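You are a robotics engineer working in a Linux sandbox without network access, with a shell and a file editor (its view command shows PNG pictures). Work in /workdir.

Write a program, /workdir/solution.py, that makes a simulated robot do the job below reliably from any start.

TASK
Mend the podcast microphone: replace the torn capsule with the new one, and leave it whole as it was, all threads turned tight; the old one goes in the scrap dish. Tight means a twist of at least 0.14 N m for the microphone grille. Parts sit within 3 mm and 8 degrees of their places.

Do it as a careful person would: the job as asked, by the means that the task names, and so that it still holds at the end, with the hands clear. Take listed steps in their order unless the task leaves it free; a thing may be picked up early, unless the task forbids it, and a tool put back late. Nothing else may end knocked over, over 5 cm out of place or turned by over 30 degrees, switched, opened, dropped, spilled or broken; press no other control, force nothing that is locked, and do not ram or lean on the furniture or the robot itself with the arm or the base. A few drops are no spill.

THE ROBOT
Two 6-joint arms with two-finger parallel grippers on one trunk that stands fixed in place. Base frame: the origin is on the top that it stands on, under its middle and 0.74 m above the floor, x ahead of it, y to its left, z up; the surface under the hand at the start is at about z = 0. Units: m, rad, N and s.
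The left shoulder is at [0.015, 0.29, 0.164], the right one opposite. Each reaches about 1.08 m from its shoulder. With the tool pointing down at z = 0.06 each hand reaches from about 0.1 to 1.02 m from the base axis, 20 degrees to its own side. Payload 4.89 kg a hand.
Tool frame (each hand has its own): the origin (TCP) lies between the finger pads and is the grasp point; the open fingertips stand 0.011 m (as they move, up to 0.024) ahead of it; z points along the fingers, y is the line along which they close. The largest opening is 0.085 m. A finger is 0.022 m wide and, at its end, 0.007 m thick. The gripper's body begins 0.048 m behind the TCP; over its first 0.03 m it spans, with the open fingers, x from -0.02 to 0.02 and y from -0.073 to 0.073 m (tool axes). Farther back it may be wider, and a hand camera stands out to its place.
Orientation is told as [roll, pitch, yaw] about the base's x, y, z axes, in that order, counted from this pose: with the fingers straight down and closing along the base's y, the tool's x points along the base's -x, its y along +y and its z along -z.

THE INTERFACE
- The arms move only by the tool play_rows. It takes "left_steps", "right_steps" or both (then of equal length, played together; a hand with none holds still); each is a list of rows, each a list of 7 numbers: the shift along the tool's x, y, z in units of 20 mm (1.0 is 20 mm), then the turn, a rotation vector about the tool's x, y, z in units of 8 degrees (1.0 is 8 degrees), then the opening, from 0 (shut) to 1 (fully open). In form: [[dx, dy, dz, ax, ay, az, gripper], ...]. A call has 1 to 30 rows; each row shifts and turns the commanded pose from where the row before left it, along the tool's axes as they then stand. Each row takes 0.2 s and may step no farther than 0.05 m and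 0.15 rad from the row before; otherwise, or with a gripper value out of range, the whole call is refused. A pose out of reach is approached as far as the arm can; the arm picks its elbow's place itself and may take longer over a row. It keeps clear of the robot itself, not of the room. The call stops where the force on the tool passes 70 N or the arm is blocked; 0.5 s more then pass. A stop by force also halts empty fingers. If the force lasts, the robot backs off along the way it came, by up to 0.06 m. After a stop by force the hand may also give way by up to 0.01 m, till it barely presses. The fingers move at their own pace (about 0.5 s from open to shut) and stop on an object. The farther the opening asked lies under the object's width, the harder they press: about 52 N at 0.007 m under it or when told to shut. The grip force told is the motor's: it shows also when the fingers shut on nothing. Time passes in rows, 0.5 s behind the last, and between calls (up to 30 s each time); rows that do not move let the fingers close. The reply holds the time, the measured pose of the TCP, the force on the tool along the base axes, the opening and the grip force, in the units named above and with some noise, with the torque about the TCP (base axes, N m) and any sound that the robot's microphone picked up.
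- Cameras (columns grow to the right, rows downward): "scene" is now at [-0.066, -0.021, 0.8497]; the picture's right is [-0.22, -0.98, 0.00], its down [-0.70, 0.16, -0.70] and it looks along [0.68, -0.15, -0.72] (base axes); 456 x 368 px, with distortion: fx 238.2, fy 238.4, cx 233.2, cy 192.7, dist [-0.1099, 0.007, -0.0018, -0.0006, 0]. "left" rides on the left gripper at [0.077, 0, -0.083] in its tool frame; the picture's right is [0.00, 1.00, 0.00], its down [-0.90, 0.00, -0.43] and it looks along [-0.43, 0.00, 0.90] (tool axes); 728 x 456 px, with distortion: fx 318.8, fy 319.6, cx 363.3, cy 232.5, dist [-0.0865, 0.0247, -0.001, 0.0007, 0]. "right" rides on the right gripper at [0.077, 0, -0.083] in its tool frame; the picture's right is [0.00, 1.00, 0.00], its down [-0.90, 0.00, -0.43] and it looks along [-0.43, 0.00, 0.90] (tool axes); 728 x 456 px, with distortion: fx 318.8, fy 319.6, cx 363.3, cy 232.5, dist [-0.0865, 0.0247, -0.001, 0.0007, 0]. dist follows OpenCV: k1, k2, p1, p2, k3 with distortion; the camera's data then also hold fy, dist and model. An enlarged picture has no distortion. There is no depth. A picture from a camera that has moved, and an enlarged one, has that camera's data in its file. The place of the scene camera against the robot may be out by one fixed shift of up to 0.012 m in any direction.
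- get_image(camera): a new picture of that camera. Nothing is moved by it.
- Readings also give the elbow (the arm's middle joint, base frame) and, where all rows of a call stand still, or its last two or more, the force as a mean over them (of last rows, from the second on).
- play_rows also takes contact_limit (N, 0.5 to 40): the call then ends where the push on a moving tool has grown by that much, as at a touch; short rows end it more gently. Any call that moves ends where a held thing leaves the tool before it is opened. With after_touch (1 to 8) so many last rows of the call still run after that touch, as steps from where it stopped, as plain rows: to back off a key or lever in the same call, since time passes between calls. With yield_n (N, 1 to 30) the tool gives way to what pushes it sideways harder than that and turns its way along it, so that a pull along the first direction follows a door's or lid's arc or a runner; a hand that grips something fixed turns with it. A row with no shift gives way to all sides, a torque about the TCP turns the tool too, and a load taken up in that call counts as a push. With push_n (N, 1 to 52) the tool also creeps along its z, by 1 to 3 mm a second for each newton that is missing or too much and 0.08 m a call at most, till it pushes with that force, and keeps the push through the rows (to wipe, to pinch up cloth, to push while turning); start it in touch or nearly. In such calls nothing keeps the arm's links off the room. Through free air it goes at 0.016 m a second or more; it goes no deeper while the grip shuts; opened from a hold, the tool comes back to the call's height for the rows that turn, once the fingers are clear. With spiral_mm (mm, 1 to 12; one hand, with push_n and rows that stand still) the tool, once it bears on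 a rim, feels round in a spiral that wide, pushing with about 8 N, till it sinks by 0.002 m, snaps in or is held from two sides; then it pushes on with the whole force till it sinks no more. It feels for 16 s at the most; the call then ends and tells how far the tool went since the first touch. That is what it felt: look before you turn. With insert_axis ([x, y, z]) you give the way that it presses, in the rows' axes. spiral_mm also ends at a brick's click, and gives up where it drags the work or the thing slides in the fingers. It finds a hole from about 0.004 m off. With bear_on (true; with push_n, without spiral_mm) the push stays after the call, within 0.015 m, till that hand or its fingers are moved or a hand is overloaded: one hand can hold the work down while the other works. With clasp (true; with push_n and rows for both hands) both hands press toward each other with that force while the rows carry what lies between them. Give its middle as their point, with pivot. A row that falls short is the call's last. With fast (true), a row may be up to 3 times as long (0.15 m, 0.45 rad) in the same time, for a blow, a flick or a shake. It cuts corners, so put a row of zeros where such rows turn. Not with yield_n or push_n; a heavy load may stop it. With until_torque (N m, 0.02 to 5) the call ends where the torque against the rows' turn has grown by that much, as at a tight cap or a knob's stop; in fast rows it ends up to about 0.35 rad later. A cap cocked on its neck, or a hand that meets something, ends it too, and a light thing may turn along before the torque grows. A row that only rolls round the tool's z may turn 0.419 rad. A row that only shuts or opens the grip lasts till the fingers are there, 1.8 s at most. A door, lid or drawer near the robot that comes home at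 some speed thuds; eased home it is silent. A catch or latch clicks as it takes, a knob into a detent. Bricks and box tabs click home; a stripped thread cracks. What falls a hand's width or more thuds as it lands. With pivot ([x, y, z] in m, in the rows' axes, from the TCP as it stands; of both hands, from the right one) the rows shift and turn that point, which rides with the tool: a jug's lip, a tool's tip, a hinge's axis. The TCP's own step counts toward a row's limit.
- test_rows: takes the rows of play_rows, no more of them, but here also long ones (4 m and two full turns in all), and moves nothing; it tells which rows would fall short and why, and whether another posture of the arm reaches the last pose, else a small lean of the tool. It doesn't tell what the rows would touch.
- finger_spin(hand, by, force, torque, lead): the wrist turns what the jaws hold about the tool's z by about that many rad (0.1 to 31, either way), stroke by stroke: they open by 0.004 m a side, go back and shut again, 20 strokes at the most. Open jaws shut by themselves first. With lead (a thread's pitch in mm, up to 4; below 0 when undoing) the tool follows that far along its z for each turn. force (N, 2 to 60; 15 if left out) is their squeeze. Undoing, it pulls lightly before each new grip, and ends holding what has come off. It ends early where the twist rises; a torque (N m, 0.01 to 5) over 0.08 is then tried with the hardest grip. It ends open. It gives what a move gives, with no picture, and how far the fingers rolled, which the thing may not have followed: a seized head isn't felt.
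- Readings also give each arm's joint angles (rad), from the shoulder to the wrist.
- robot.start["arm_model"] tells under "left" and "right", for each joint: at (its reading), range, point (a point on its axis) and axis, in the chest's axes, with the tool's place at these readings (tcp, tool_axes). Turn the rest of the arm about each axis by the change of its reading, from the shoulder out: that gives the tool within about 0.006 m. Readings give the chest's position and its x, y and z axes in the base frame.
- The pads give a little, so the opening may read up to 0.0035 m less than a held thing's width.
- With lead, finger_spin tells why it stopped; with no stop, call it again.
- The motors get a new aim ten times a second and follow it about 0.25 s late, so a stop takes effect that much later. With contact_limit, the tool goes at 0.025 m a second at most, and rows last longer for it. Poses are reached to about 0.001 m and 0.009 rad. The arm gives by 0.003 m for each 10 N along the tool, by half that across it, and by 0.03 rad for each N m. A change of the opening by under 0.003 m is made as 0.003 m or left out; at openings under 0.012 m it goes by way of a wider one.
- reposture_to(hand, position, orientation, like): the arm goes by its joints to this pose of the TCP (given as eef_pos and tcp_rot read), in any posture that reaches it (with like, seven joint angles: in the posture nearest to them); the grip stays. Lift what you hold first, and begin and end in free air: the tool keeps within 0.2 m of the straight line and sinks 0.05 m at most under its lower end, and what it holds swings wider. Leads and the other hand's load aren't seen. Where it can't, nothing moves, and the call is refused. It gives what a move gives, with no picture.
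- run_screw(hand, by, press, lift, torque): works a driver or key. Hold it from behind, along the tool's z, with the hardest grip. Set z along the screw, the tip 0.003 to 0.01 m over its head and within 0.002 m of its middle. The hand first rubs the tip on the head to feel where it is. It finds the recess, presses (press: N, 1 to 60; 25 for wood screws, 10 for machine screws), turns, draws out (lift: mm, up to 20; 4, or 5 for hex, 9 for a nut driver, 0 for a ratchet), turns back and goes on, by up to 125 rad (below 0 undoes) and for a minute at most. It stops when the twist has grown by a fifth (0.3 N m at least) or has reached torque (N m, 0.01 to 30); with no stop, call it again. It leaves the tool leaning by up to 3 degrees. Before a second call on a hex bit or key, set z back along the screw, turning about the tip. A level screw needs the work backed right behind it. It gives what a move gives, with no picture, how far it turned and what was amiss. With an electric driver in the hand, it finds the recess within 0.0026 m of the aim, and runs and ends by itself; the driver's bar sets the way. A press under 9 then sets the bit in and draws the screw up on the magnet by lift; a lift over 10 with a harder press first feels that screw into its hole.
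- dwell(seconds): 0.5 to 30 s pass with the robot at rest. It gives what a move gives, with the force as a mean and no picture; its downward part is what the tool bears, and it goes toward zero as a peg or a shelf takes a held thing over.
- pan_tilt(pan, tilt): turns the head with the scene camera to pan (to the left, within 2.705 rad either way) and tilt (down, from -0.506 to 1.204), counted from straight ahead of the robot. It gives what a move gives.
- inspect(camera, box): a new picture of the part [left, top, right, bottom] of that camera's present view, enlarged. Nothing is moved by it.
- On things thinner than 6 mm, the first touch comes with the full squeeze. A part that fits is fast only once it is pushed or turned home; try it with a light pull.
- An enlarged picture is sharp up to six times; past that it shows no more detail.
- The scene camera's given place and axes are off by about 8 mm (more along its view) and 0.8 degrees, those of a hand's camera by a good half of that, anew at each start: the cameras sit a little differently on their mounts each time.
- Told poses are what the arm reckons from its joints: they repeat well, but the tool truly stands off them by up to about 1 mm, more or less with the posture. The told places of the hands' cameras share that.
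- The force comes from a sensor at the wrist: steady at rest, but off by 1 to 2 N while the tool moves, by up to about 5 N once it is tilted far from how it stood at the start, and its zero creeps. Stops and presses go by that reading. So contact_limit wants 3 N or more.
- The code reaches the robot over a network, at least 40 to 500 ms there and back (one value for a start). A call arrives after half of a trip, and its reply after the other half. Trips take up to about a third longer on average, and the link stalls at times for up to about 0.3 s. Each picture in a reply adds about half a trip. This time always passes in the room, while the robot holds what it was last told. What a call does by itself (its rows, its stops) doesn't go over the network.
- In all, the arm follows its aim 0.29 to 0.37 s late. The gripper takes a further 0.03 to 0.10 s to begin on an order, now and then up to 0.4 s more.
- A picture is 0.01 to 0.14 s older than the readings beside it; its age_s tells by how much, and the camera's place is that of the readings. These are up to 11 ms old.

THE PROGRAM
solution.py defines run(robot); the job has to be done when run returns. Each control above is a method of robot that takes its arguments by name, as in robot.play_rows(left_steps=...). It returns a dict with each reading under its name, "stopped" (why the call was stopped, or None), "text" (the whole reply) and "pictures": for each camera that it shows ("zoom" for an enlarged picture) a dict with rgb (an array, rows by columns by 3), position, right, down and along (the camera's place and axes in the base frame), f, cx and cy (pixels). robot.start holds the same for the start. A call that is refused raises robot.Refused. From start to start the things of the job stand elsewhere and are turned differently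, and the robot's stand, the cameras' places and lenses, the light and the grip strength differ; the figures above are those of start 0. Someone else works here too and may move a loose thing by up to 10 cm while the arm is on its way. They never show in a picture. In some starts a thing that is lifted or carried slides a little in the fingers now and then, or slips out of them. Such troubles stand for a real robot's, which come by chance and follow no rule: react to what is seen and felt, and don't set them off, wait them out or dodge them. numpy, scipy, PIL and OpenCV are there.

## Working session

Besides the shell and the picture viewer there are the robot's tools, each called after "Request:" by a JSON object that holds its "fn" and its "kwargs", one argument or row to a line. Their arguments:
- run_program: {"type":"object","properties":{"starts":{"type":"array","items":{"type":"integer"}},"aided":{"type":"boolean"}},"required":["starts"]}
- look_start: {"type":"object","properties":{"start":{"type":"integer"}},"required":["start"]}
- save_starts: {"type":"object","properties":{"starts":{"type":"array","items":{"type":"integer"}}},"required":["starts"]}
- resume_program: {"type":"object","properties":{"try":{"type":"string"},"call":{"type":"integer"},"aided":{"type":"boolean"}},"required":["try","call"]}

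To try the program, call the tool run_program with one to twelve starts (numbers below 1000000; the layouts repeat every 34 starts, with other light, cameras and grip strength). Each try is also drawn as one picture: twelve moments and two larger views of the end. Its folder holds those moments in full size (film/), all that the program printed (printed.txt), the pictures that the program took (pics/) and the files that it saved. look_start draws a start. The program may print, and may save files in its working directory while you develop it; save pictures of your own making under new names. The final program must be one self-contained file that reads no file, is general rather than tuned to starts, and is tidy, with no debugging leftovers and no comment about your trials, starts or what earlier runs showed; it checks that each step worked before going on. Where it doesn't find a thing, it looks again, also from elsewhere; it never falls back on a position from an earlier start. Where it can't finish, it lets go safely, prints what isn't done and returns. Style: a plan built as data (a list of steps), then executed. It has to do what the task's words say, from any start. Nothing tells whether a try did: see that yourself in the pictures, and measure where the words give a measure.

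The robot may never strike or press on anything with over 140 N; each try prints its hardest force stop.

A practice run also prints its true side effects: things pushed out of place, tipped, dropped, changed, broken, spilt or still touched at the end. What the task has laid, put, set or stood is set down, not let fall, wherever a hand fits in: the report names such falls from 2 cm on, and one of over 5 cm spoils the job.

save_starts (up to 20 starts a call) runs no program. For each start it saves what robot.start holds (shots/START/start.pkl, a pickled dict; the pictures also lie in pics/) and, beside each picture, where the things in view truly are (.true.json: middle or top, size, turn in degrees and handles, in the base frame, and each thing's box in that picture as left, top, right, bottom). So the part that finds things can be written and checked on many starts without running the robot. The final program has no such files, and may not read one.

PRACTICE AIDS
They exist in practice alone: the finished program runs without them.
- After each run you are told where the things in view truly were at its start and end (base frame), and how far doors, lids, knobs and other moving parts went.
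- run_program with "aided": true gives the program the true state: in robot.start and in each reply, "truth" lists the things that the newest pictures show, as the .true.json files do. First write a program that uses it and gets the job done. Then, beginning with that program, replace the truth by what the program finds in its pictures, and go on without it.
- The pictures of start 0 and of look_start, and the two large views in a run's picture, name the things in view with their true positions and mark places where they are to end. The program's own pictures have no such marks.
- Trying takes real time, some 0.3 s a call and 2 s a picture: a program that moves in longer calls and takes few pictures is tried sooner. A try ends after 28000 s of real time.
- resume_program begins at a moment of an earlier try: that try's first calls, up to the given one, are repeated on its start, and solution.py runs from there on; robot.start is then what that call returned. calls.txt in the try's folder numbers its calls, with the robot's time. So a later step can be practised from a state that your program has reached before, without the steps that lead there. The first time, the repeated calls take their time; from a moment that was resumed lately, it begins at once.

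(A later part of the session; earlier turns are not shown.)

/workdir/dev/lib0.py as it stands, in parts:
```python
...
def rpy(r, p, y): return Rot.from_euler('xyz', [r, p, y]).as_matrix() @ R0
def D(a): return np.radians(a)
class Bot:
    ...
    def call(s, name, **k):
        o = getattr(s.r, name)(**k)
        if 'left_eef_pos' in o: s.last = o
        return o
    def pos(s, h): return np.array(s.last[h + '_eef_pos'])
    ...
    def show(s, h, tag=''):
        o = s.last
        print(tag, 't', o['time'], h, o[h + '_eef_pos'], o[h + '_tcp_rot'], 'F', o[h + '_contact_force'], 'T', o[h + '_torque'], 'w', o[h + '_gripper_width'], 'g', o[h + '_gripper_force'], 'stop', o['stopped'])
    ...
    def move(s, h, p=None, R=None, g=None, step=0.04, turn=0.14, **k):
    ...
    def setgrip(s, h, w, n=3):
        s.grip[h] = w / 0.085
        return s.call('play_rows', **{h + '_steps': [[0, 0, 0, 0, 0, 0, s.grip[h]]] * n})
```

Request:
{"fn": "run_program", "kwargs": {
  "starts": [1],
  "aided": true
}}

```text
start 1: the program ran to its end; ended at 22 s after 18 calls; force stops 0; side effects: none; picture: runs/004_start1/film.png
truly, at the start (base frame, m): foam windscreen middle [0.59, -0.015, 0.164], turned 90.0 degrees; new capsule middle [0.62, 0.185, 0.045], turned 90.0 degrees; microphone grille middle [0.59, -0.015, 0.153], turned 90.0 degrees; scrap dish top [0.61, -0.215, 0.014], turned 90.0 degrees; scrap dish middle [0.61, -0.215, 0.021], turned 90.0 degrees; podcast microphone middle [0.59, -0.015, 0.074], turned 90.0 degrees; podcast microphone tray middle [0.52, -0.015, 0.016], turned 90.0 degrees; microphone leaflet middle [0.223, -0.093, 0.133], turned 90.0 degrees
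truly, at the end (base frame, m): foam windscreen middle [0.59, -0.015, 0.164], turned 90.0 degrees; new capsule middle [0.62, 0.185, 0.045], turned 90.0 degrees; microphone grille middle [0.59, -0.015, 0.153], turned 90.0 degrees; scrap dish top [0.61, -0.215, 0.014], turned 90.0 degrees; podcast microphone middle [0.59, -0.015, 0.074], turned 90.0 degrees; podcast microphone tray middle [0.52, -0.015, 0.016], turned 90.0 degrees; scrap dish middle [0.61, -0.215, 0.021], turned 90.0 degrees; reel deck zero button middle [0.592, -0.675, 0.154], slid to -0.0 (shut 0.0, open 0.002); reel deck stop button middle [0.634, -0.675, 0.154], slid to -0.0 (shut 0.0, open 0.002); microphone leaflet middle [0.223, -0.093, 0.133], turned 90.0 degrees; reel deck play button middle [0.676, -0.675, 0.154], slid to -0.0 (shut 0.0, open 0.002); reel deck wind button middle [0.718, -0.675, 0.154], slid to -0.0 (shut 0.0, open 0.002); reel deck rewind button middle [0.76, -0.675, 0.154], slid to -0.0 (shut 0.0, open 0.002)
truly, parts that move: reel deck zero button slides from 0 (shut) to 2 (open) mm: -0 at the start, -0 to -0 on the way, -0 at the end; reel deck stop button slides from 0 (shut) to 2 (open) mm: -0 at the start, -0 to -0 on the way, -0 at the end; reel deck play button slides from 0 (shut) to 2 (open) mm: -0 at the start, -0 to -0 on the way, -0 at the end; reel deck wind button slides from 0 (shut) to 2 (open) mm: -0 at the start, -0 to -0 on the way, -0 at the end; reel deck rewind button slides from 0 (shut) to 2 (open) mm: -0 at the start, -0 to -0 on the way, -0 at the end
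.0, 0.0] F [-0.1, 0.4, 0.3] T [-0.06, 0.0, -0.01] w 0.0851 g 0.0 stop None
time: 1.8
left_eef_pos: [0.529, 0.1876, 0.3458]
left_tcp_rot: [0.0, 0.0, 0.0]
left_contact_force: [-0.4, -0.5, -0.2]
left_torque: [0.07, -0.05, 0.0]
left_gripper_width: 0.0851
left_gripper_force: 0.1
left_joint angles: [0.201, 0.033, 0.0, 1.539, 1.574, 1.571, 0.201]
left_elbow: [0.0721, 0.4101, 0.5889]
right_eef_pos: [0.4998, -0.4003, 0.3494]
right_tcp_rot: [0.003, 0.0, 0.0]
right_contact_force: [-0.1, 0.4, 0.3]
right_torque: [-0.06, 0.0, -0.01]
right_gripper_width: 0.0851
right_gripper_force: 0.0
right_joint angles: [-0.265, -0.171, 0.0, 1.719, 1.548, 1.567, -0.267]
right_elbow: [-0.0081, -0.394, 0.583]
right joints allow a turn about the tool's z of: [3.316, -2.793]
chest position: [-0.0, -0.0, 0.1638]
chest axes: [[1.0, -0.0001, 0.0], [0.0001, 1.0, 0.0], [0.0, 0.0, 1.0]]
head pan, tilt: [-0.038, 0.878]
dict_keys(['stopped', 'text', 'time', 'left_eef_pos', 'left_tcp_rot', 'left_contact_force', 'left_torque', 'left_gripper_width', 'left_gripper_force', 'left_joint angles', 'left_elbow', 'right_eef_pos', 'right_tcp_rot', 'right_contact_force', 'right_torque', 'right_gripper_width', 'right_gripper_force', 'right_joint angles', 'right_elbow', "right joints allow a turn about the tool's z of", 'chest position', 'chest axes', 'head pan, tilt', 'truth', 'pictures']) dict_keys([])
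 t 5.1 left [0.4501, -0.0603, 0.3606] [0.002, -0.002, -1.571] F [-0.6, 0.8, -0.4] T [-0.09, -0.05, 0.01] w 0.0851 g 0.0 stop None
 t 8.1 left [0.4192, -0.079, 0.3298] [-0.08, -0.426, -2.951] F [0.0, 0.6, 0.2] T [-0.14, -0.06, 0.01] w 0.0851 g 0.1 stop None
[0.627, 0.443, 0.0, 1.035, 1.119, 1.323, -2.386]
taken
1.28 times; it has an f, cx and cy of its own
{'position': array([ 0.523 , -0.0652,  0.3746]), 'right': array([ 0.1588, -0.9846, -0.0735]), 'down': array([-0.6262, -0.158 ,  0.7635]), 'along': array([-0.7633, -0.0752, -0.6416]), 'f': 994.5, 'cx': 48.9, 'cy': 364.3, 'age_s': 0.015, 'rgb': (453, 728, 3)}
 t 12.9 left [0.4498, 0.0996, 0.3606] [0.0, -0.002, -1.569] F [-0.7, 0.2, -0.4] T [-0.05, -0.14, -0.01] w 0.0851 g 0.1 stop None
 t 16.1 left [0.6003, 0.1859, 0.1499] [0.003, 0.007, -0.002] F [-0.4, 0.9, 0.6] T [-0.13, -0.07, 0.01] w 0.0851 g 0.1 stop None
 t 18.8 left [0.5197, 0.1843, 0.08] [0.002, -0.7, 0.005] F [-0.4, 1.8, -0.9] T [-0.1, -0.12, -0.13] w 0.0851 g 0.0 stop None
 t 21.8 left [0.5596, 0.0801, 0.1703] [0.005, -0.698, -1.054] F [-0.9, 2.2, -0.8] T [-0.21, -0.13, -0.05] w 0.0851 g 0.0 stop None
```

```bash
cd /workdir; ls -R runs/004_start1; cat runs/004_start1/calls.txt
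```

```text
runs/004_start1:
calls.txt
film
film.png
pics
printed.txt
solution.py

runs/004_start1/film:
00_0s.png
01_0s.png
02_5s.png
03_5s.png
04_5s.png
05_13s.png
06_13s.png
07_19s.png
08_19s.png
09_19s.png
10_22s.png
11_22s.png

runs/004_start1/pics:
000_left.json
000_left.png
000_right.json
000_right.png
000_scene.json
000_scene.png
005_left.json
005_left.png
006_zoom.json
006_zoom.png
007_zoom.json
007_zoom.png
008_zoom.json
008_zoom.png
009_zoom.json
009_zoom.png
010_zoom.json
010_zoom.png
014_left.json
014_left.png
015_zoom.json
015_zoom.png
018_left.json
018_left.png
019_zoom.json
019_zoom.png
021_left.json
021_left.png
1 1.8 s play_rows
2 5.1 s play_rows
3 8.1 s play_rows
4 8.3 s get_image
5 8.6 s inspect
6 8.9 s inspect
7 9.2 s inspect
8 9.4 s inspect
9 9.7 s inspect
10 12.9 s play_rows
11 16.1 s play_rows
12 16.3 s get_image
13 16.6 s inspect
14 18.8 s play_rows
15 19.0 s get_image
16 19.3 s inspect
17 21.8 s play_rows
18 22.0 s get_image
```

View /workdir/runs/004_start1/film.png

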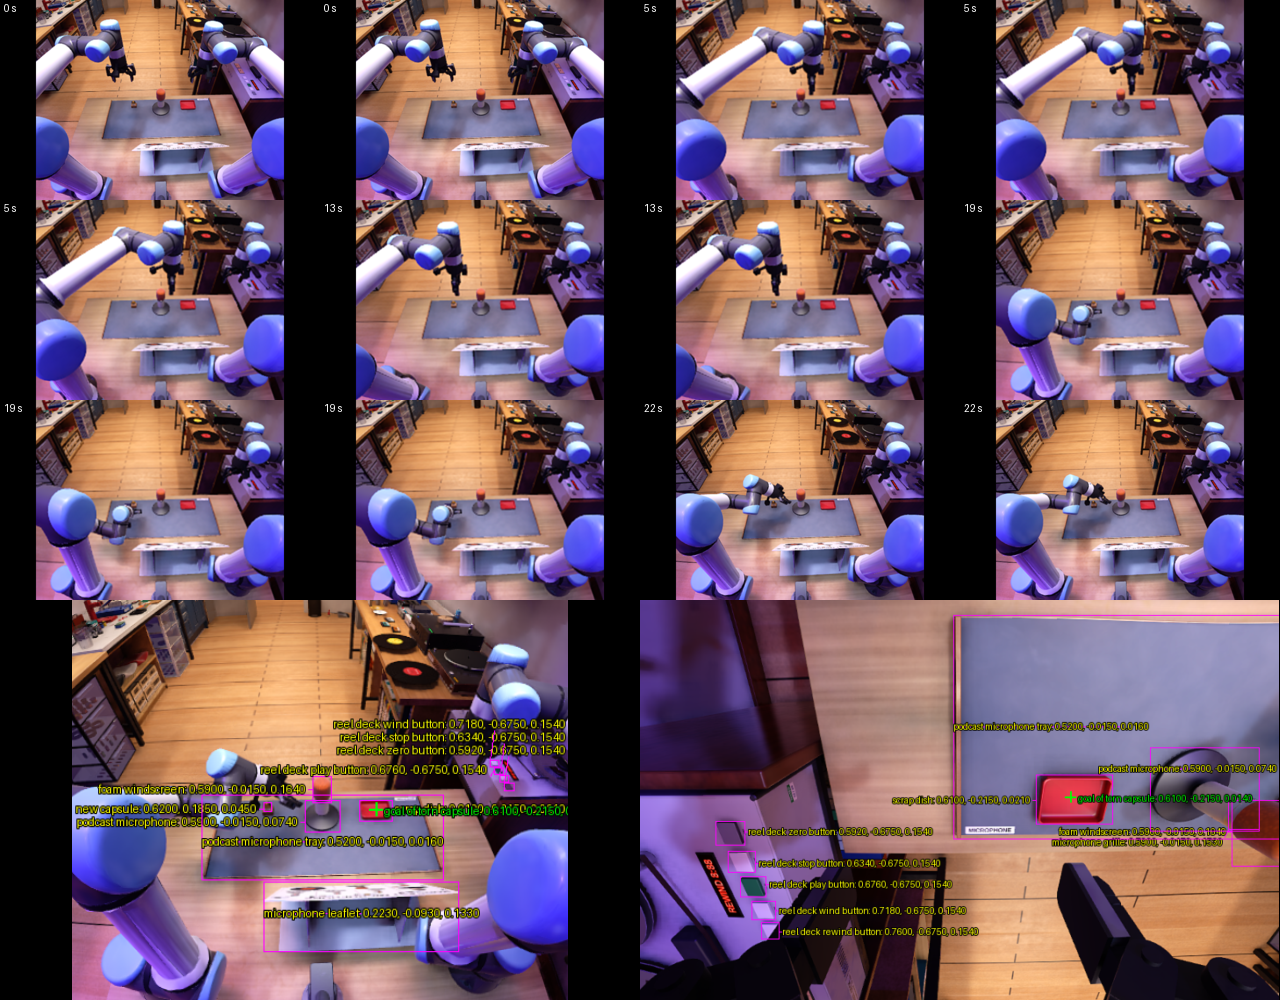

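```bash
cd /workdir; cat > dev/mont.py <<'EOF'
import sys
from PIL import Image, ImageDraw
# usage: mont.py out cols [r] files...
out, cols = sys.argv[1], int(sys.argv[2]); fs = sys.argv[3:]
rot = False; sc = 1.0
while fs and (fs[0] == 'r' or fs[0].startswith('s=')):
    if fs[0] == 'r': rot = True
    else: sc = float(fs[0][2:])
    fs = fs[1:]
ims = [Image.open(f).convert('RGB') for f in fs]
if rot: ims = [i.rotate(180) for i in ims]
if sc != 1: ims = [i.resize((int(i.width*sc), int(i.height*sc)), Image.LANCZOS) for i in ims]
W = max(i.width for i in ims); H = max(i.height for i in ims)
im = Image.new('RGB', (W * cols, H * ((len(ims) + cols - 1) // cols)))
for k, i in enumerate(ims):
    im.paste(i, (W * (k % cols), H * (k // cols)))
    ImageDraw.Draw(im).text((W * (k % cols) + 3, H * (k // cols) + 3), '/'.join(fs[k].split('/')[-3::2]), fill=(255, 255, 0))
im.save(out)
EOF
P=runs/004_start1/pics; python3 dev/mont.py /tmp/m.png 2 r $P/005_left.png $P/006_zoom.png $P/010_zoom.png $P/009_zoom.png $P/008_zoom.png $P/007_zoom.png; python3 dev/mont.py /tmp/m2.png 2 r $P/014_left.png $P/015_zoom.png $P/018_left.png $P/019_zoom.png $P/021_left.png
```

```text
(no output)
```

View /tmp/m.png

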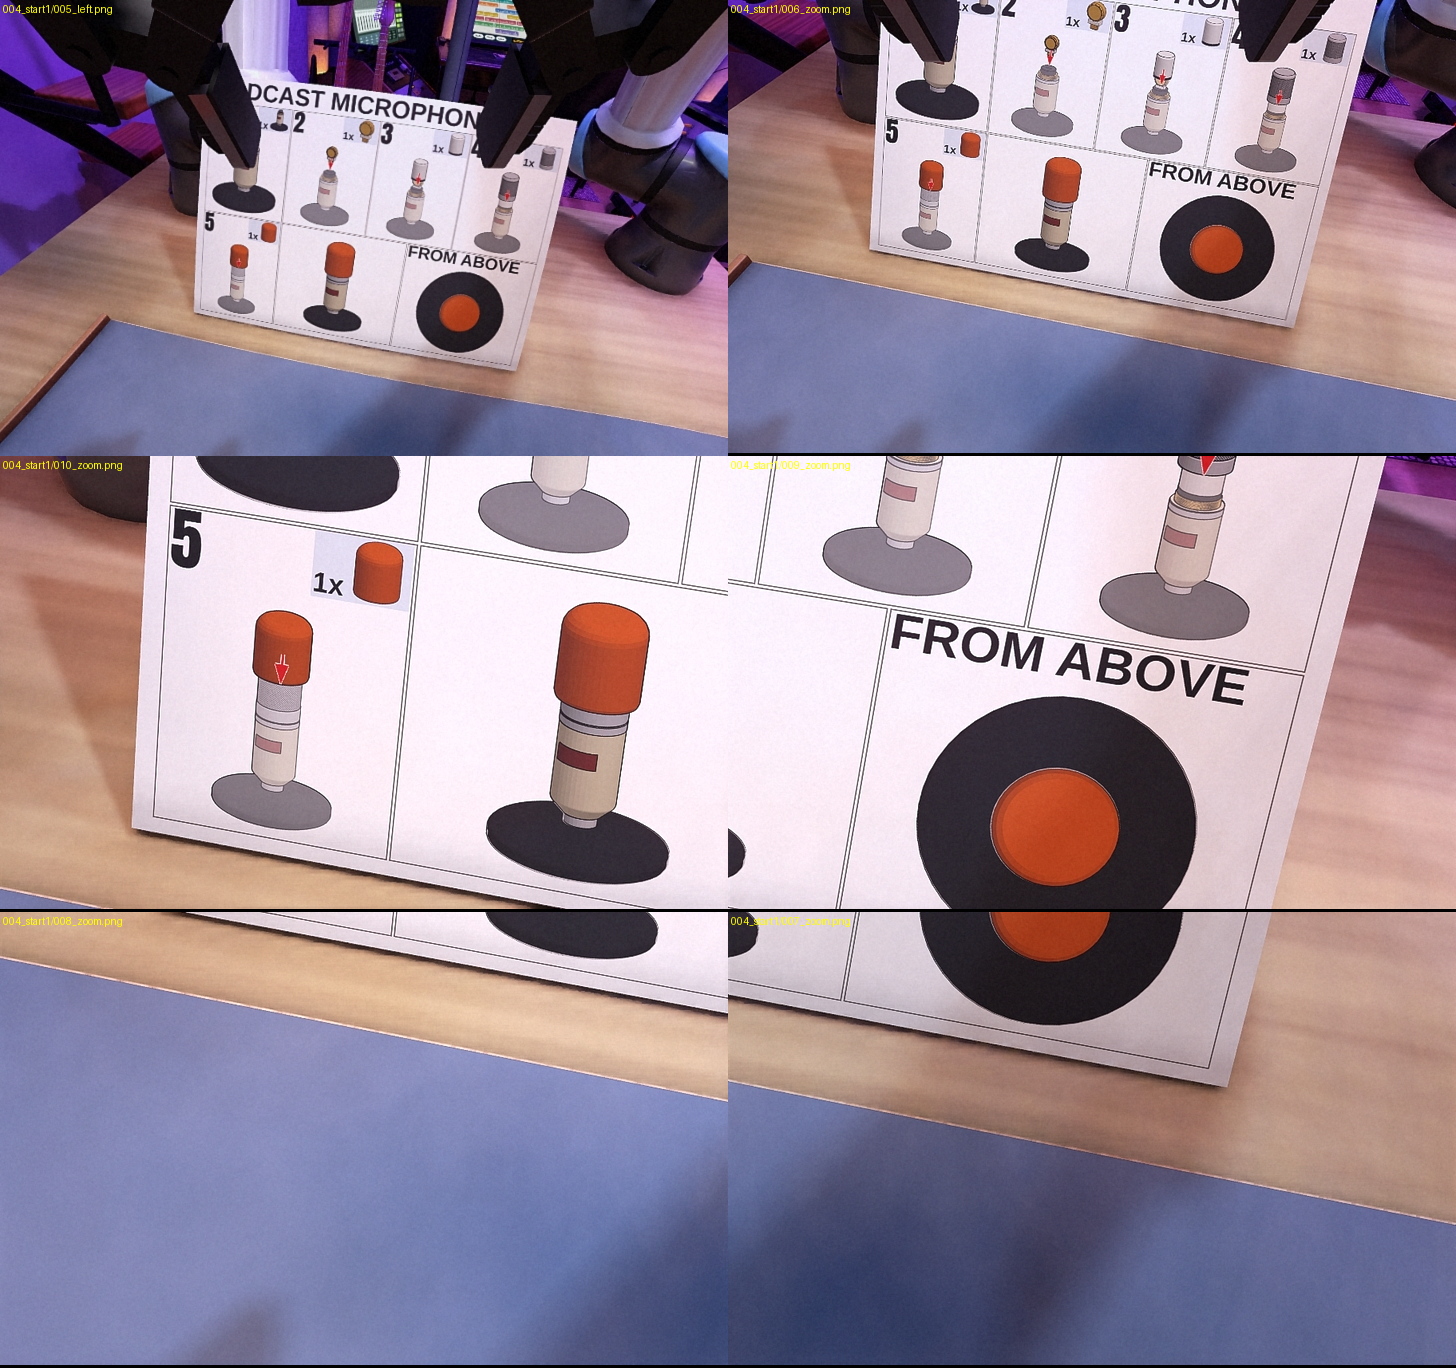

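View /tmp/m2.png

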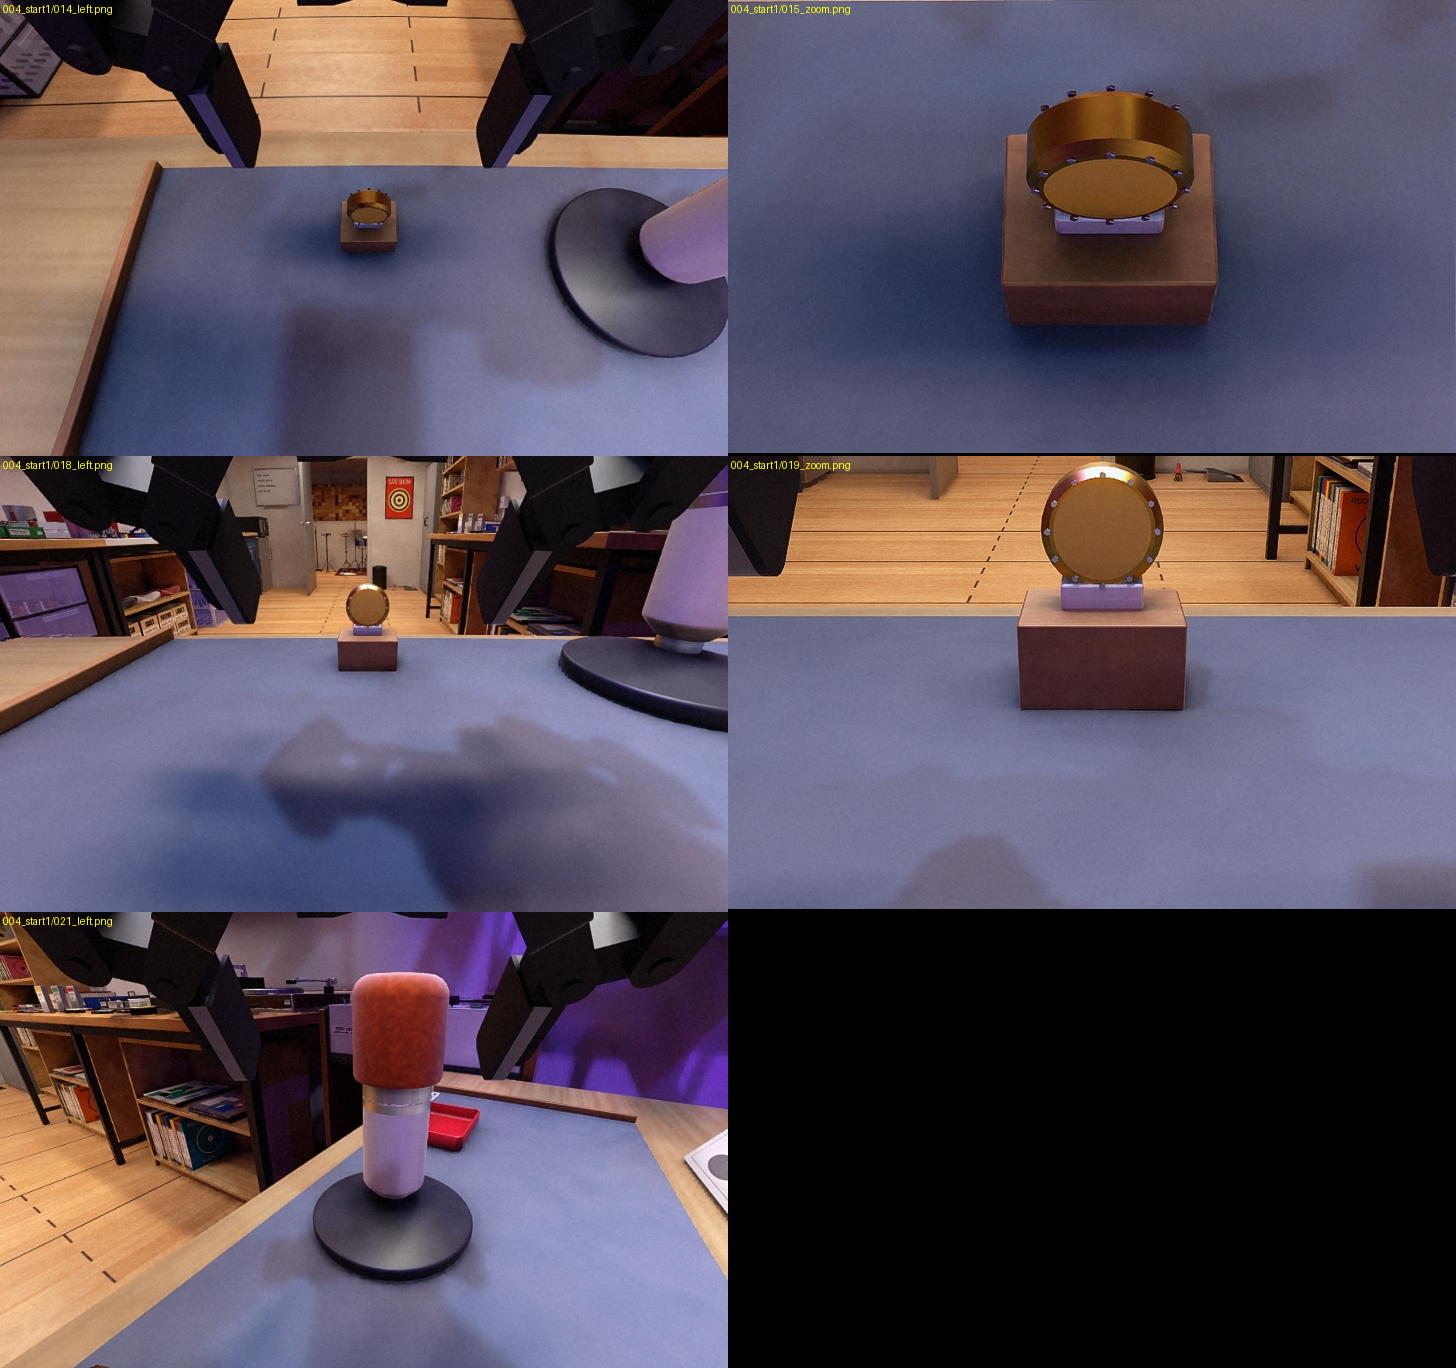

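```bash
cd /workdir; cat >> dev/lib0.py <<'EOF'
    def truth(s, o=None):
        o = o or s.last
        for t in o.get('truth', []):
            if 'reel' in t['name'] or 'tray' in t['name'] or 'leaflet' in t['name']: continue
            print('   ', {k: v for k, v in t.items() if k != 'box'})
    def zoom(s, h, p, half, pic=None):
        if pic is None:
            R = s.rot(h); c = s.pos(h) + R @ [0.077, 0, -0.083]
            q = np.array([[0, 1, 0], [-0.9035, 0, -0.4286], [-0.4286, 0, 0.9035]]) @ R.T @ (np.array(p) - c)
        u, v = 363 + 319 * q[0] / q[2], 232 + 319 * q[1] / q[2]
        hh = 319 * half / q[2]
        box = [max(0, u - hh * 1.6), max(0, v - hh), min(728, u + hh * 1.6), min(456, v + hh)]
        return s.call('inspect', camera=h, box=[int(x) for x in box])
def Rz(a): return Rot.from_euler('z', D(a)).as_matrix()
def Ry(a): return Rot.from_euler('y', D(a)).as_matrix()
EOF
cat > dev/e2.py <<'EOF'
def run(robot):
    b = Bot(robot)
    M = np.array([0.59, -0.015, 0])
    b.move('right', [0.5, -0.40, 0.35])
    b.move('left', [0.45, -0.06, 0.36], rpy(0, 0, D(-90)))
    b.move('left', [0.40, -0.09, 0.36], Ry(35) @ rpy(0, 0, D(-178))); b.show('left')
    o = b.call('get_image', camera='left')
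    for y in (-0.25, -0.145, -0.04, 0.065):
        b.zoom('left', [0.22, y, 0.17], 0.06)
    b.move('left', [0.45, 0.10, 0.36], rpy(0, 0, D(-90)))
    b.move('left', [0.53, 0.12, 0.22], Rz(-60) @ rpy(0, D(-45), 0)); b.show('left')
    b.move('right', M + [0, 0, 0.30], rpy(0, 0, 0))
    b.move('right', M + [0, 0, 0.24], rpy(0, 0, 0))
    o = b.call('get_image', camera='right')
    b.move('right', M + [0, 0, 0.172], rpy(0, 0, 0), step=0.02); b.show('right')
    for w in (0.066, 0.062, 0.058, 0.055):
        b.setgrip('right', w); b.show('right', 'grip %g' % w)
    b.call('get_image', camera='left')
    for i in range(10):
        o = b.call('play_rows', right_steps=[[0, 0, -0.15, 0, 0, 0, b.grip['right']]] + [[0, 0, 0, 0, 0, 0, b.grip['right']]] * 2); b.show('right', 'pull')
    o = b.call('get_image', camera='left'); b.truth(o)
    b.move('right', b.pos('right') + [0, 0, 0.05], step=0.01); b.show('right')
    o = b.call('get_image', camera='left'); b.truth(o)
EOF
cat dev/lib0.py dev/e2.py > solution.py
```

```text
(no output)
```

Request:
{"fn": "run_program", "kwargs": {
  "starts": [1],
  "aided": true
}}

```text
start 1: the program ran to its end; ended at 47 s after 32 calls; force stops 0; side effects: mic foam is still touched; picture: runs/005_start1/film.png
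truly, at the start (base frame, m): foam windscreen middle [0.59, -0.015, 0.164], turned 90.0 degrees; new capsule middle [0.62, 0.185, 0.045], turned 90.0 degrees; microphone grille middle [0.59, -0.015, 0.153], turned 90.0 degrees; scrap dish top [0.61, -0.215, 0.014], turned 90.0 degrees; scrap dish middle [0.61, -0.215, 0.021], turned 90.0 degrees; podcast microphone middle [0.59, -0.015, 0.074], turned 90.0 degrees; podcast microphone tray middle [0.52, -0.015, 0.016], turned 90.0 degrees; microphone leaflet middle [0.223, -0.093, 0.133], turned 90.0 degrees
truly, at the end (base frame, m): foam windscreen middle [0.59, -0.014, 0.237], turned 92.0 degrees; new capsule middle [0.62, 0.185, 0.045], turned 90.0 degrees; microphone grille middle [0.591, -0.015, 0.153], turned 92.0 degrees; scrap dish top [0.61, -0.215, 0.014], turned 90.0 degrees; podcast microphone middle [0.591, -0.015, 0.074], turned 90.0 degrees; podcast microphone tray middle [0.52, -0.015, 0.016], turned 90.0 degrees; scrap dish middle [0.61, -0.215, 0.021], turned 90.0 degrees; microphone leaflet middle [0.223, -0.093, 0.133], turned 90.0 degrees
truly, parts that move: reel deck zero button slides from 0 (shut) to 2 (open) mm: -0 at the start, -0 to -0 on the way, -0 at the end; reel deck stop button slides from 0 (shut) to 2 (open) mm: -0 at the start, -0 to -0 on the way, -0 at the end; reel deck play button slides from 0 (shut) to 2 (open) mm: -0 at the start, -0 to -0 on the way, -0 at the end; reel deck wind button slides from 0 (shut) to 2 (open) mm: -0 at the start, -0 to -0 on the way, -0 at the end; reel deck rewind button slides from 0 (shut) to 2 (open) mm: -0 at the start, -0 to -0 on the way, -0 at the end
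, -3.6] T [-0.02, -0.01, -0.03] w 0.0573 g 9.7 stop None
pull t 38.9 right [0.5909, -0.0153, 0.1887] [0.0, -0.002, -0.002] F [0.4, -0.4, -6.2] T [-0.01, -0.02, 0.04] w 0.0573 g 9.5 stop None
pull t 40.4 right [0.5909, -0.0152, 0.1918] [0.0, 0.0, -0.002] F [-0.2, -0.5, -2.6] T [-0.01, 0.04, -0.06] w 0.0573 g 8.9 stop None
pull t 41.8 right [0.5911, -0.0152, 0.1951] [0.002, -0.001, 0.001] F [0.1, -0.5, -0.8] T [0.06, 0.02, -0.01] w 0.0573 g 9.5 stop None
pull t 43.3 right [0.5909, -0.015, 0.1978] [0.0, 0.0, 0.001] F [1.3, -3.3, -3.1] T [0.06, 0.0, 0.06] w 0.0573 g 10.1 stop None
pull t 44.8 right [0.5907, -0.0152, 0.2015] [0.002, 0.0, -0.002] F [0.1, -1.6, -4.4] T [0.1, 0.04, -0.15] w 0.0573 g 9.6 stop None
    {'name': 'foam windscreen', 'centre': [0.59, -0.015, 0.193], 'size': [0.06, 0.06, 0.064], 'yaw': 92.0, 'tilt': 0, 'foot_top_z': [0.161, 0.225]}
    {'name': 'new capsule', 'centre': [0.62, 0.185, 0.045], 'size': [0.029, 0.012, 0.043], 'yaw': 90.0, 'tilt': 0, 'foot_top_z': [0.023, 0.066]}
    {'name': 'microphone grille', 'centre': [0.59, -0.015, 0.153], 'size': [0.048, 0.048, 0.066], 'yaw': 92.0, 'tilt': 0, 'foot_top_z': [0.12, 0.186]}
    {'name': 'scrap dish', 'top': [0.61, -0.215, 0.014], 'size': [0.102, 0.072], 'yaw': 90.0}
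    {'name': 'podcast microphone', 'centre': [0.59, -0.015, 0.074], 'size': [0.13, 0.13, 0.128], 'yaw': 90.0, 'tilt': 0, 'foot_top_z': [0.01, 0.138]}
    {'name': 'scrap dish', 'centre': [0.61, -0.215, 0.021], 'size': [0.11, 0.08, 0.022], 'yaw': 90.0, 'tilt': 0, 'foot_top_z': [0.01, 0.032]}
 t 46.9 right [0.5906, -0.0149, 0.2523] [0.0, 0.0, -0.002] F [0.0, 0.0, -0.2] T [0.01, 0.0, -0.02] w 0.0544 g 1.3 stop None
    {'name': 'foam windscreen', 'centre': [0.59, -0.014, 0.237], 'size': [0.06, 0.06, 0.064], 'yaw': 92.0, 'tilt': 2, 'foot_top_z': [0.204, 0.27]}
    {'name': 'new capsule', 'centre': [0.62, 0.185, 0.045], 'size': [0.029, 0.012, 0.043], 'yaw': 90.0, 'tilt': 0, 'foot_top_z': [0.023, 0.066]}
    {'name': 'microphone grille', 'centre': [0.591, -0.015, 0.153], 'size': [0.048, 0.048, 0.066], 'yaw': 92.0, 'tilt': 0, 'foot_top_z': [0.12, 0.186]}
    {'name': 'scrap dish', 'top': [0.61, -0.215, 0.014], 'size': [0.102, 0.072], 'yaw': 90.0}
    {'name': 'podcast microphone', 'centre': [0.591, -0.015, 0.074], 'size': [0.13, 0.13, 0.128], 'yaw': 90.0, 'tilt': 0, 'foot_top_z': [0.01, 0.138]}
    {'name': 'scrap dish', 'centre': [0.61, -0.215, 0.021], 'size': [0.11, 0.08, 0.022], 'yaw': 90.0, 'tilt': 0, 'foot_top_z': [0.01, 0.032]}
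```

```bash
cd /workdir; cut -c1-200 runs/005_start1/printed.txt | head -22; P=runs/005_start1/pics; ls $P/*.png; python3 dev/mont.py /tmp/m.png 2 r $(ls $P/*zoom.png); python3 dev/mont.py /tmp/m2.png 2 r $(ls $P/*{left,right}.png | grep -v 000_ | sort | tail -4)
```

```text
 t 8.3 left [0.3995, -0.0892, 0.3601] [-0.026, -0.609, -3.101] F [0.0, 0.3, -0.5] T [-0.14, -0.02, -0.03] w 0.0851 g 0.1 stop None
 t 15.3 left [0.5308, 0.1209, 0.22] [0.009, -0.778, -1.054] F [-1.1, 2.7, -0.3] T [-0.18, -0.12, -0.03] w 0.0851 g 0.1 stop None
 t 23.2 right [0.5898, -0.0146, 0.1718] [-0.002, 0.002, 0.0] F [0.2, 0.5, 0.5] T [-0.07, 0.03, -0.01] w 0.0851 g 0.2 stop None
grip 0.066 t 24.8 right [0.5899, -0.0146, 0.1718] [-0.002, 0.0, 0.0] F [0.1, 0.4, 0.6] T [-0.07, 0.02, 0.0] w 0.0662 g 0.1 stop None
grip 0.062 t 26.5 right [0.5899, -0.0146, 0.1717] [-0.002, 0.0, 0.0] F [0.2, 0.7, 0.6] T [-0.1, 0.03, 0.0] w 0.0625 g 0.2 stop None
grip 0.058 t 28.4 right [0.5906, -0.0156, 0.1722] [-0.004, 0.0, -0.002] F [0.6, -2.2, 1.4] T [-0.08, -0.07, -0.13] w 0.0577 g 5.8 stop None
grip 0.055 t 29.9 right [0.5905, -0.0155, 0.1723] [-0.002, 0.0, -0.005] F [-0.4, -4.2, 1.6] T [-0.17, -0.04, 0.03] w 0.0577 g 10.3 stop None
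pull t 31.6 right [0.5906, -0.0154, 0.1734] [0.0, 0.0, -0.005] F [1.1, -4.0, -2.4] T [0.0, -0.02, -0.24] w 0.0573 g 9.5 stop None
pull t 33.1 right [0.5906, -0.0154, 0.1754] [0.0, 0.0, -0.004] F [-0.1, -4.3, -1.9] T [0.03, 0.03, -0.02] w 0.0573 g 9.6 stop None
pull t 34.5 right [0.5909, -0.0153, 0.1786] [0.0, 0.0, -0.002] F [0.9, -3.8, -4.5] T [-0.24, 0.03, 0.22] w 0.0573 g 9.6 stop None
pull t 36.0 right [0.5907, -0.0154, 0.1819] [-0.003, 0.002, 0.0] F [0.6, -4.3, -4.0] T [-0.14, 0.01, 0.02] w 0.0573 g 9.7 stop None
pull t 37.5 right [0.5908, -0.015, 0.1843] [-0.003, 0.002, -0.002] F [0.9, -4.2, -3.6] T [-0.02, -0.01, -0.03] w 0.0573 g 9.7 stop None
pull t 38.9 right [0.5909, -0.0153, 0.1887] [0.0, -0.002, -0.002] F [0.4, -0.4, -6.2] T [-0.01, -0.02, 0.04] w 0.0573 g 9.5 stop None
pull t 40.4 right [0.5909, -0.0152, 0.1918] [0.0, 0.0, -0.002] F [-0.2, -0.5, -2.6] T [-0.01, 0.04, -0.06] w 0.0573 g 8.9 stop None
pull t 41.8 right [0.5911, -0.0152, 0.1951] [0.002, -0.001, 0.001] F [0.1, -0.5, -0.8] T [0.06, 0.02, -0.01] w 0.0573 g 9.5 stop None
pull t 43.3 right [0.5909, -0.015, 0.1978] [0.0, 0.0, 0.001] F [1.3, -3.3, -3.1] T [0.06, 0.0, 0.06] w 0.0573 g 10.1 stop None
pull t 44.8 right [0.5907, -0.0152, 0.2015] [0.002, 0.0, -0.002] F [0.1, -1.6, -4.4] T [0.1, 0.04, -0.15] w 0.0573 g 9.6 stop None
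    {'name': 'foam windscreen', 'centre': [0.59, -0.015, 0.193], 'size': [0.06, 0.06, 0.064], 'yaw': 92.0, 'tilt': 0, 'foot_top_z': [0.161, 0.225]}
    {'name': 'new capsule', 'centre': [0.62, 0.185, 0.045], 'size': [0.029, 0.012, 0.043], 'yaw': 90.0, 'tilt': 0, 'foot_top_z': [0.023, 0.066]}
    {'name': 'microphone grille', 'centre': [0.59, -0.015, 0.153], 'size': [0.048, 0.048, 0.066], 'yaw': 92.0, 'tilt': 0, 'foot_top_z': [0.12, 0.186]}
    {'name': 'scrap dish', 'top': [0.61, -0.215, 0.014], 'size': [0.102, 0.072], 'yaw': 90.0}
    {'name': 'podcast microphone', 'centre': [0.59, -0.015, 0.074], 'size': [0.13, 0.13, 0.128], 'yaw': 90.0, 'tilt': 0, 'foot_top_z': [0.01, 0.138]}
runs/005_start1/pics/000_left.png
runs/005_start1/pics/000_right.png
runs/005_start1/pics/000_scene.png
runs/005_start1/pics/005_left.png
runs/005_start1/pics/006_zoom.png
runs/005_start1/pics/007_zoom.png
runs/005_start1/pics/008_zoom.png
runs/005_start1/pics/009_zoom.png
runs/005_start1/pics/016_right.png
runs/005_start1/pics/024_left.png
runs/005_start1/pics/037_left.png
runs/005_start1/pics/040_left.png
```

View /tmp/m.png

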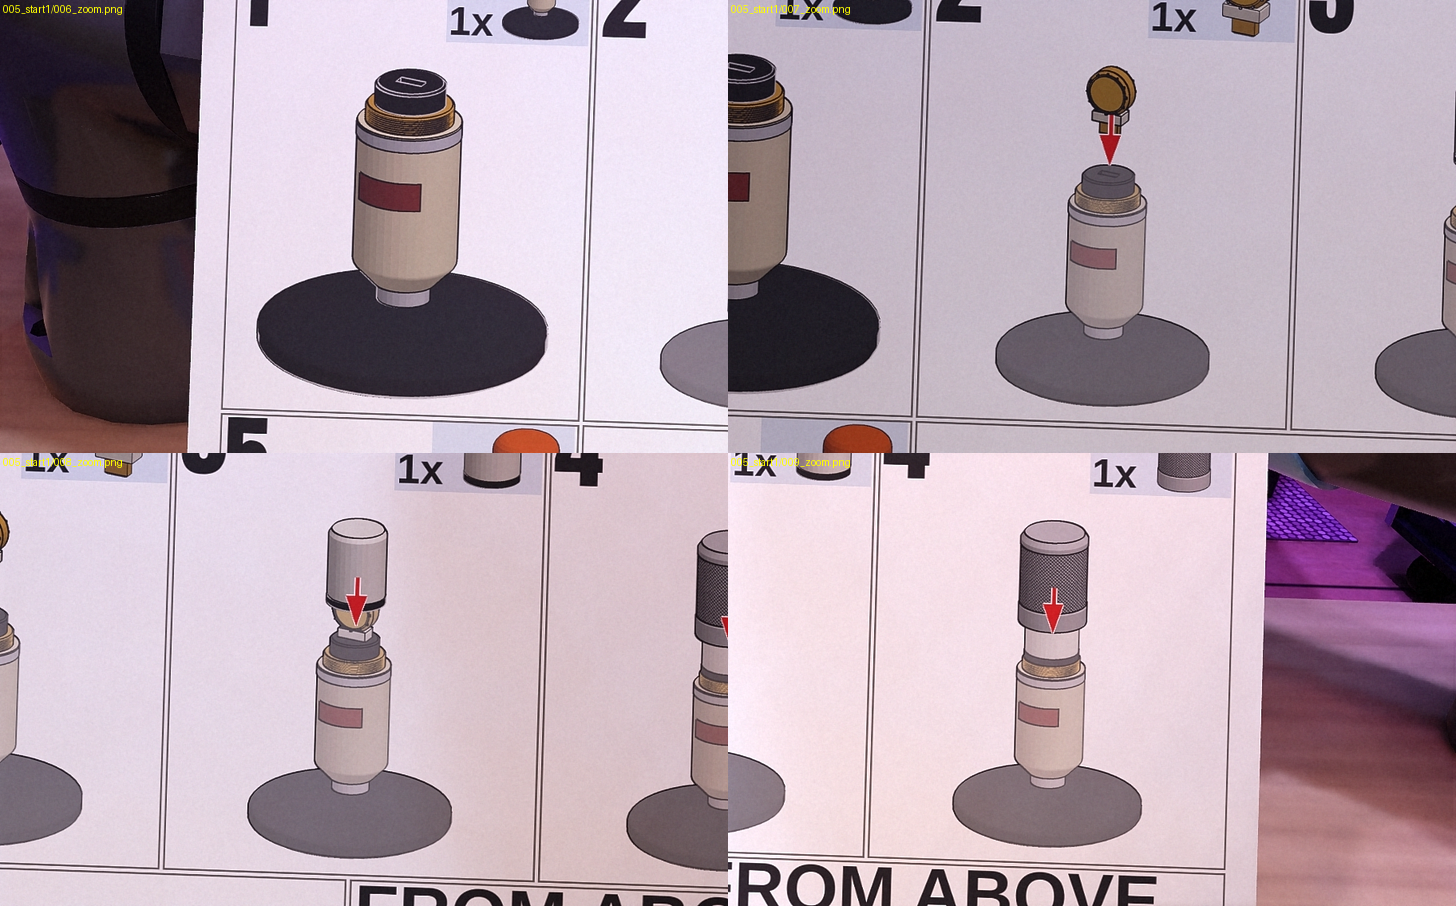

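View /tmp/m2.png

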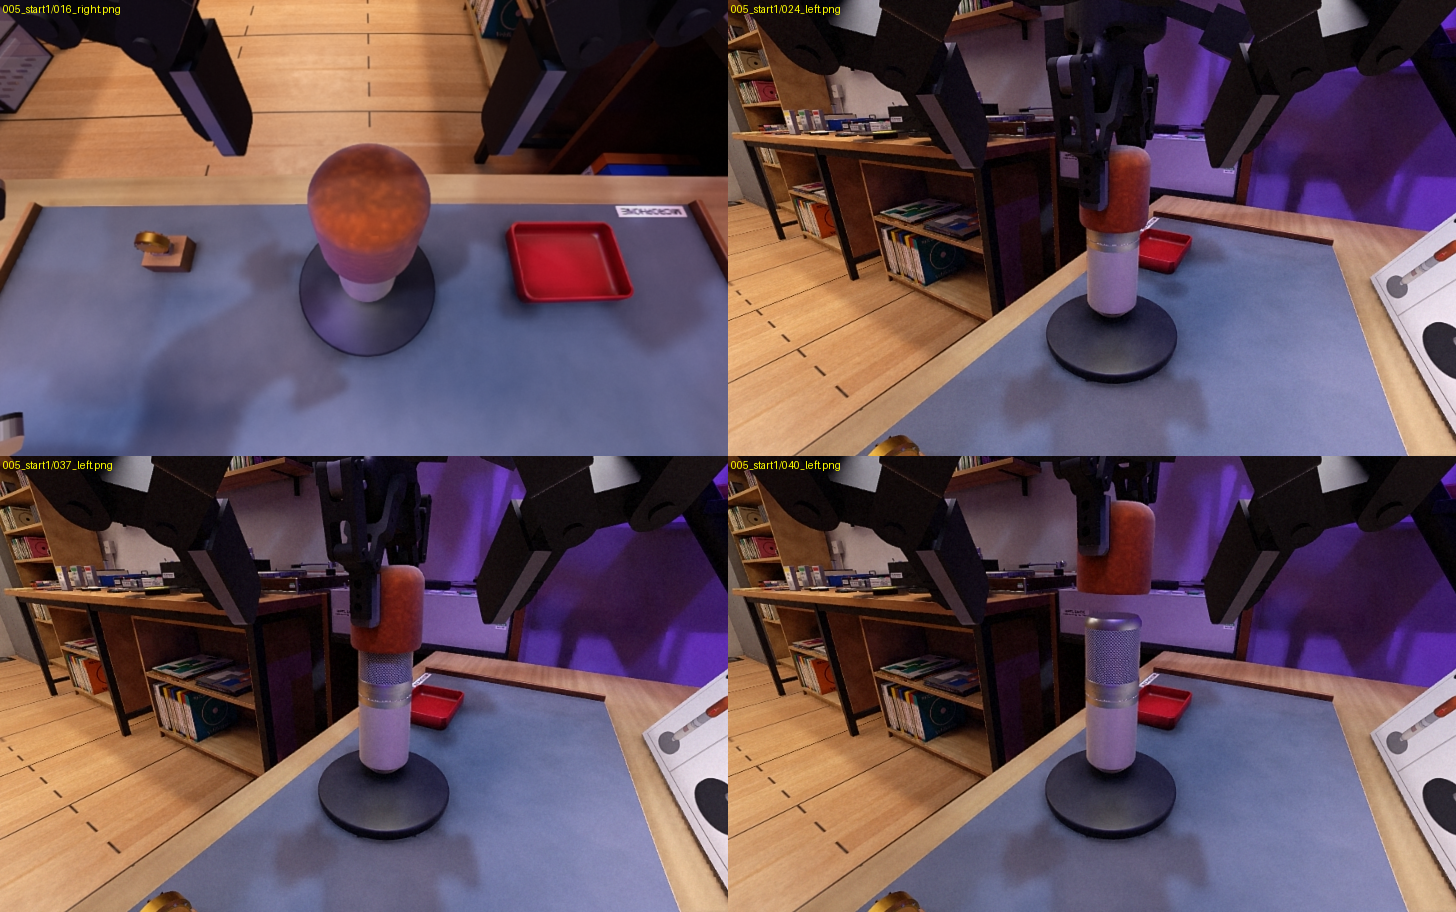

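```bash
cd /workdir; cat > dev/e3.py <<'EOF'
def run(robot):
    b = Bot(robot)
    M = np.array([0.59, -0.015, 0])
    RH = Rz(-50) @ rpy(0, D(-65), 0)
    H = M + [0, 0, 0.085]
    b.move('left', H - RH[:, 2] * 0.09 + [0, 0, 0.10], RH); b.show('left')
    b.move('left', H - RH[:, 2] * 0.07, RH); b.show('left')
    b.call('get_image', camera='left')
    b.move('left', H, RH, step=0.02); b.show('left'); print(b.last['left_joint angles'])
    b.setgrip('left', 0.052); b.show('left')
    b.setgrip('left', 0.03); b.show('left')
    o = b.call('get_image', camera='left'); b.truth(o)
    b.move('right', M + [0, 0, 0.30], rpy(0, 0, 0)); b.show('right')
    o = b.call('get_image', camera='right'); b.truth(o)
    b.move('right', M + [0, 0, 0.172], rpy(0, 0, 0), step=0.02); b.show('right')
    b.setgrip('right', 0.050); b.show('right')
    b.move('right', M + [0, 0, 0.26], step=0.01); b.show('right'); b.show('left')
    o = b.call('get_image', camera='right'); b.truth(o)
    P = M + [-0.12, -0.30, 0]
    b.move('right', P + [0, 0, 0.26])
    b.move('right', P + [0, 0, 0.07])
    b.move('right', P + [0, 0, 0.04], contact_limit=3); b.show('right'); print(b.last['text'][:300])
    b.setgrip('right', 0.08)
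    b.move('right', P + [0, 0, 0.26])
    o = b.call('get_image', camera='right'); b.truth(o)
    b.move('right', M + [0, 0, 0.24], rpy(0, 0, 0)); b.show('right')
    o = b.call('get_image', camera='right'); b.truth(o)
    b.move('right', M + [0, 0, 0.165], g=0.062 / 0.085, step=0.02); b.show('right')
    o = b.call('finger_spin', hand='right', by=-6.28, force=25, lead=-1.0); print(o['text']); b.show('left')
    o = b.call('get_image', camera='right'); b.truth(o)
    b.call('get_image', camera='scene')
EOF
cat dev/lib0.py dev/e3.py > solution.py
```

```text
(no output)
```

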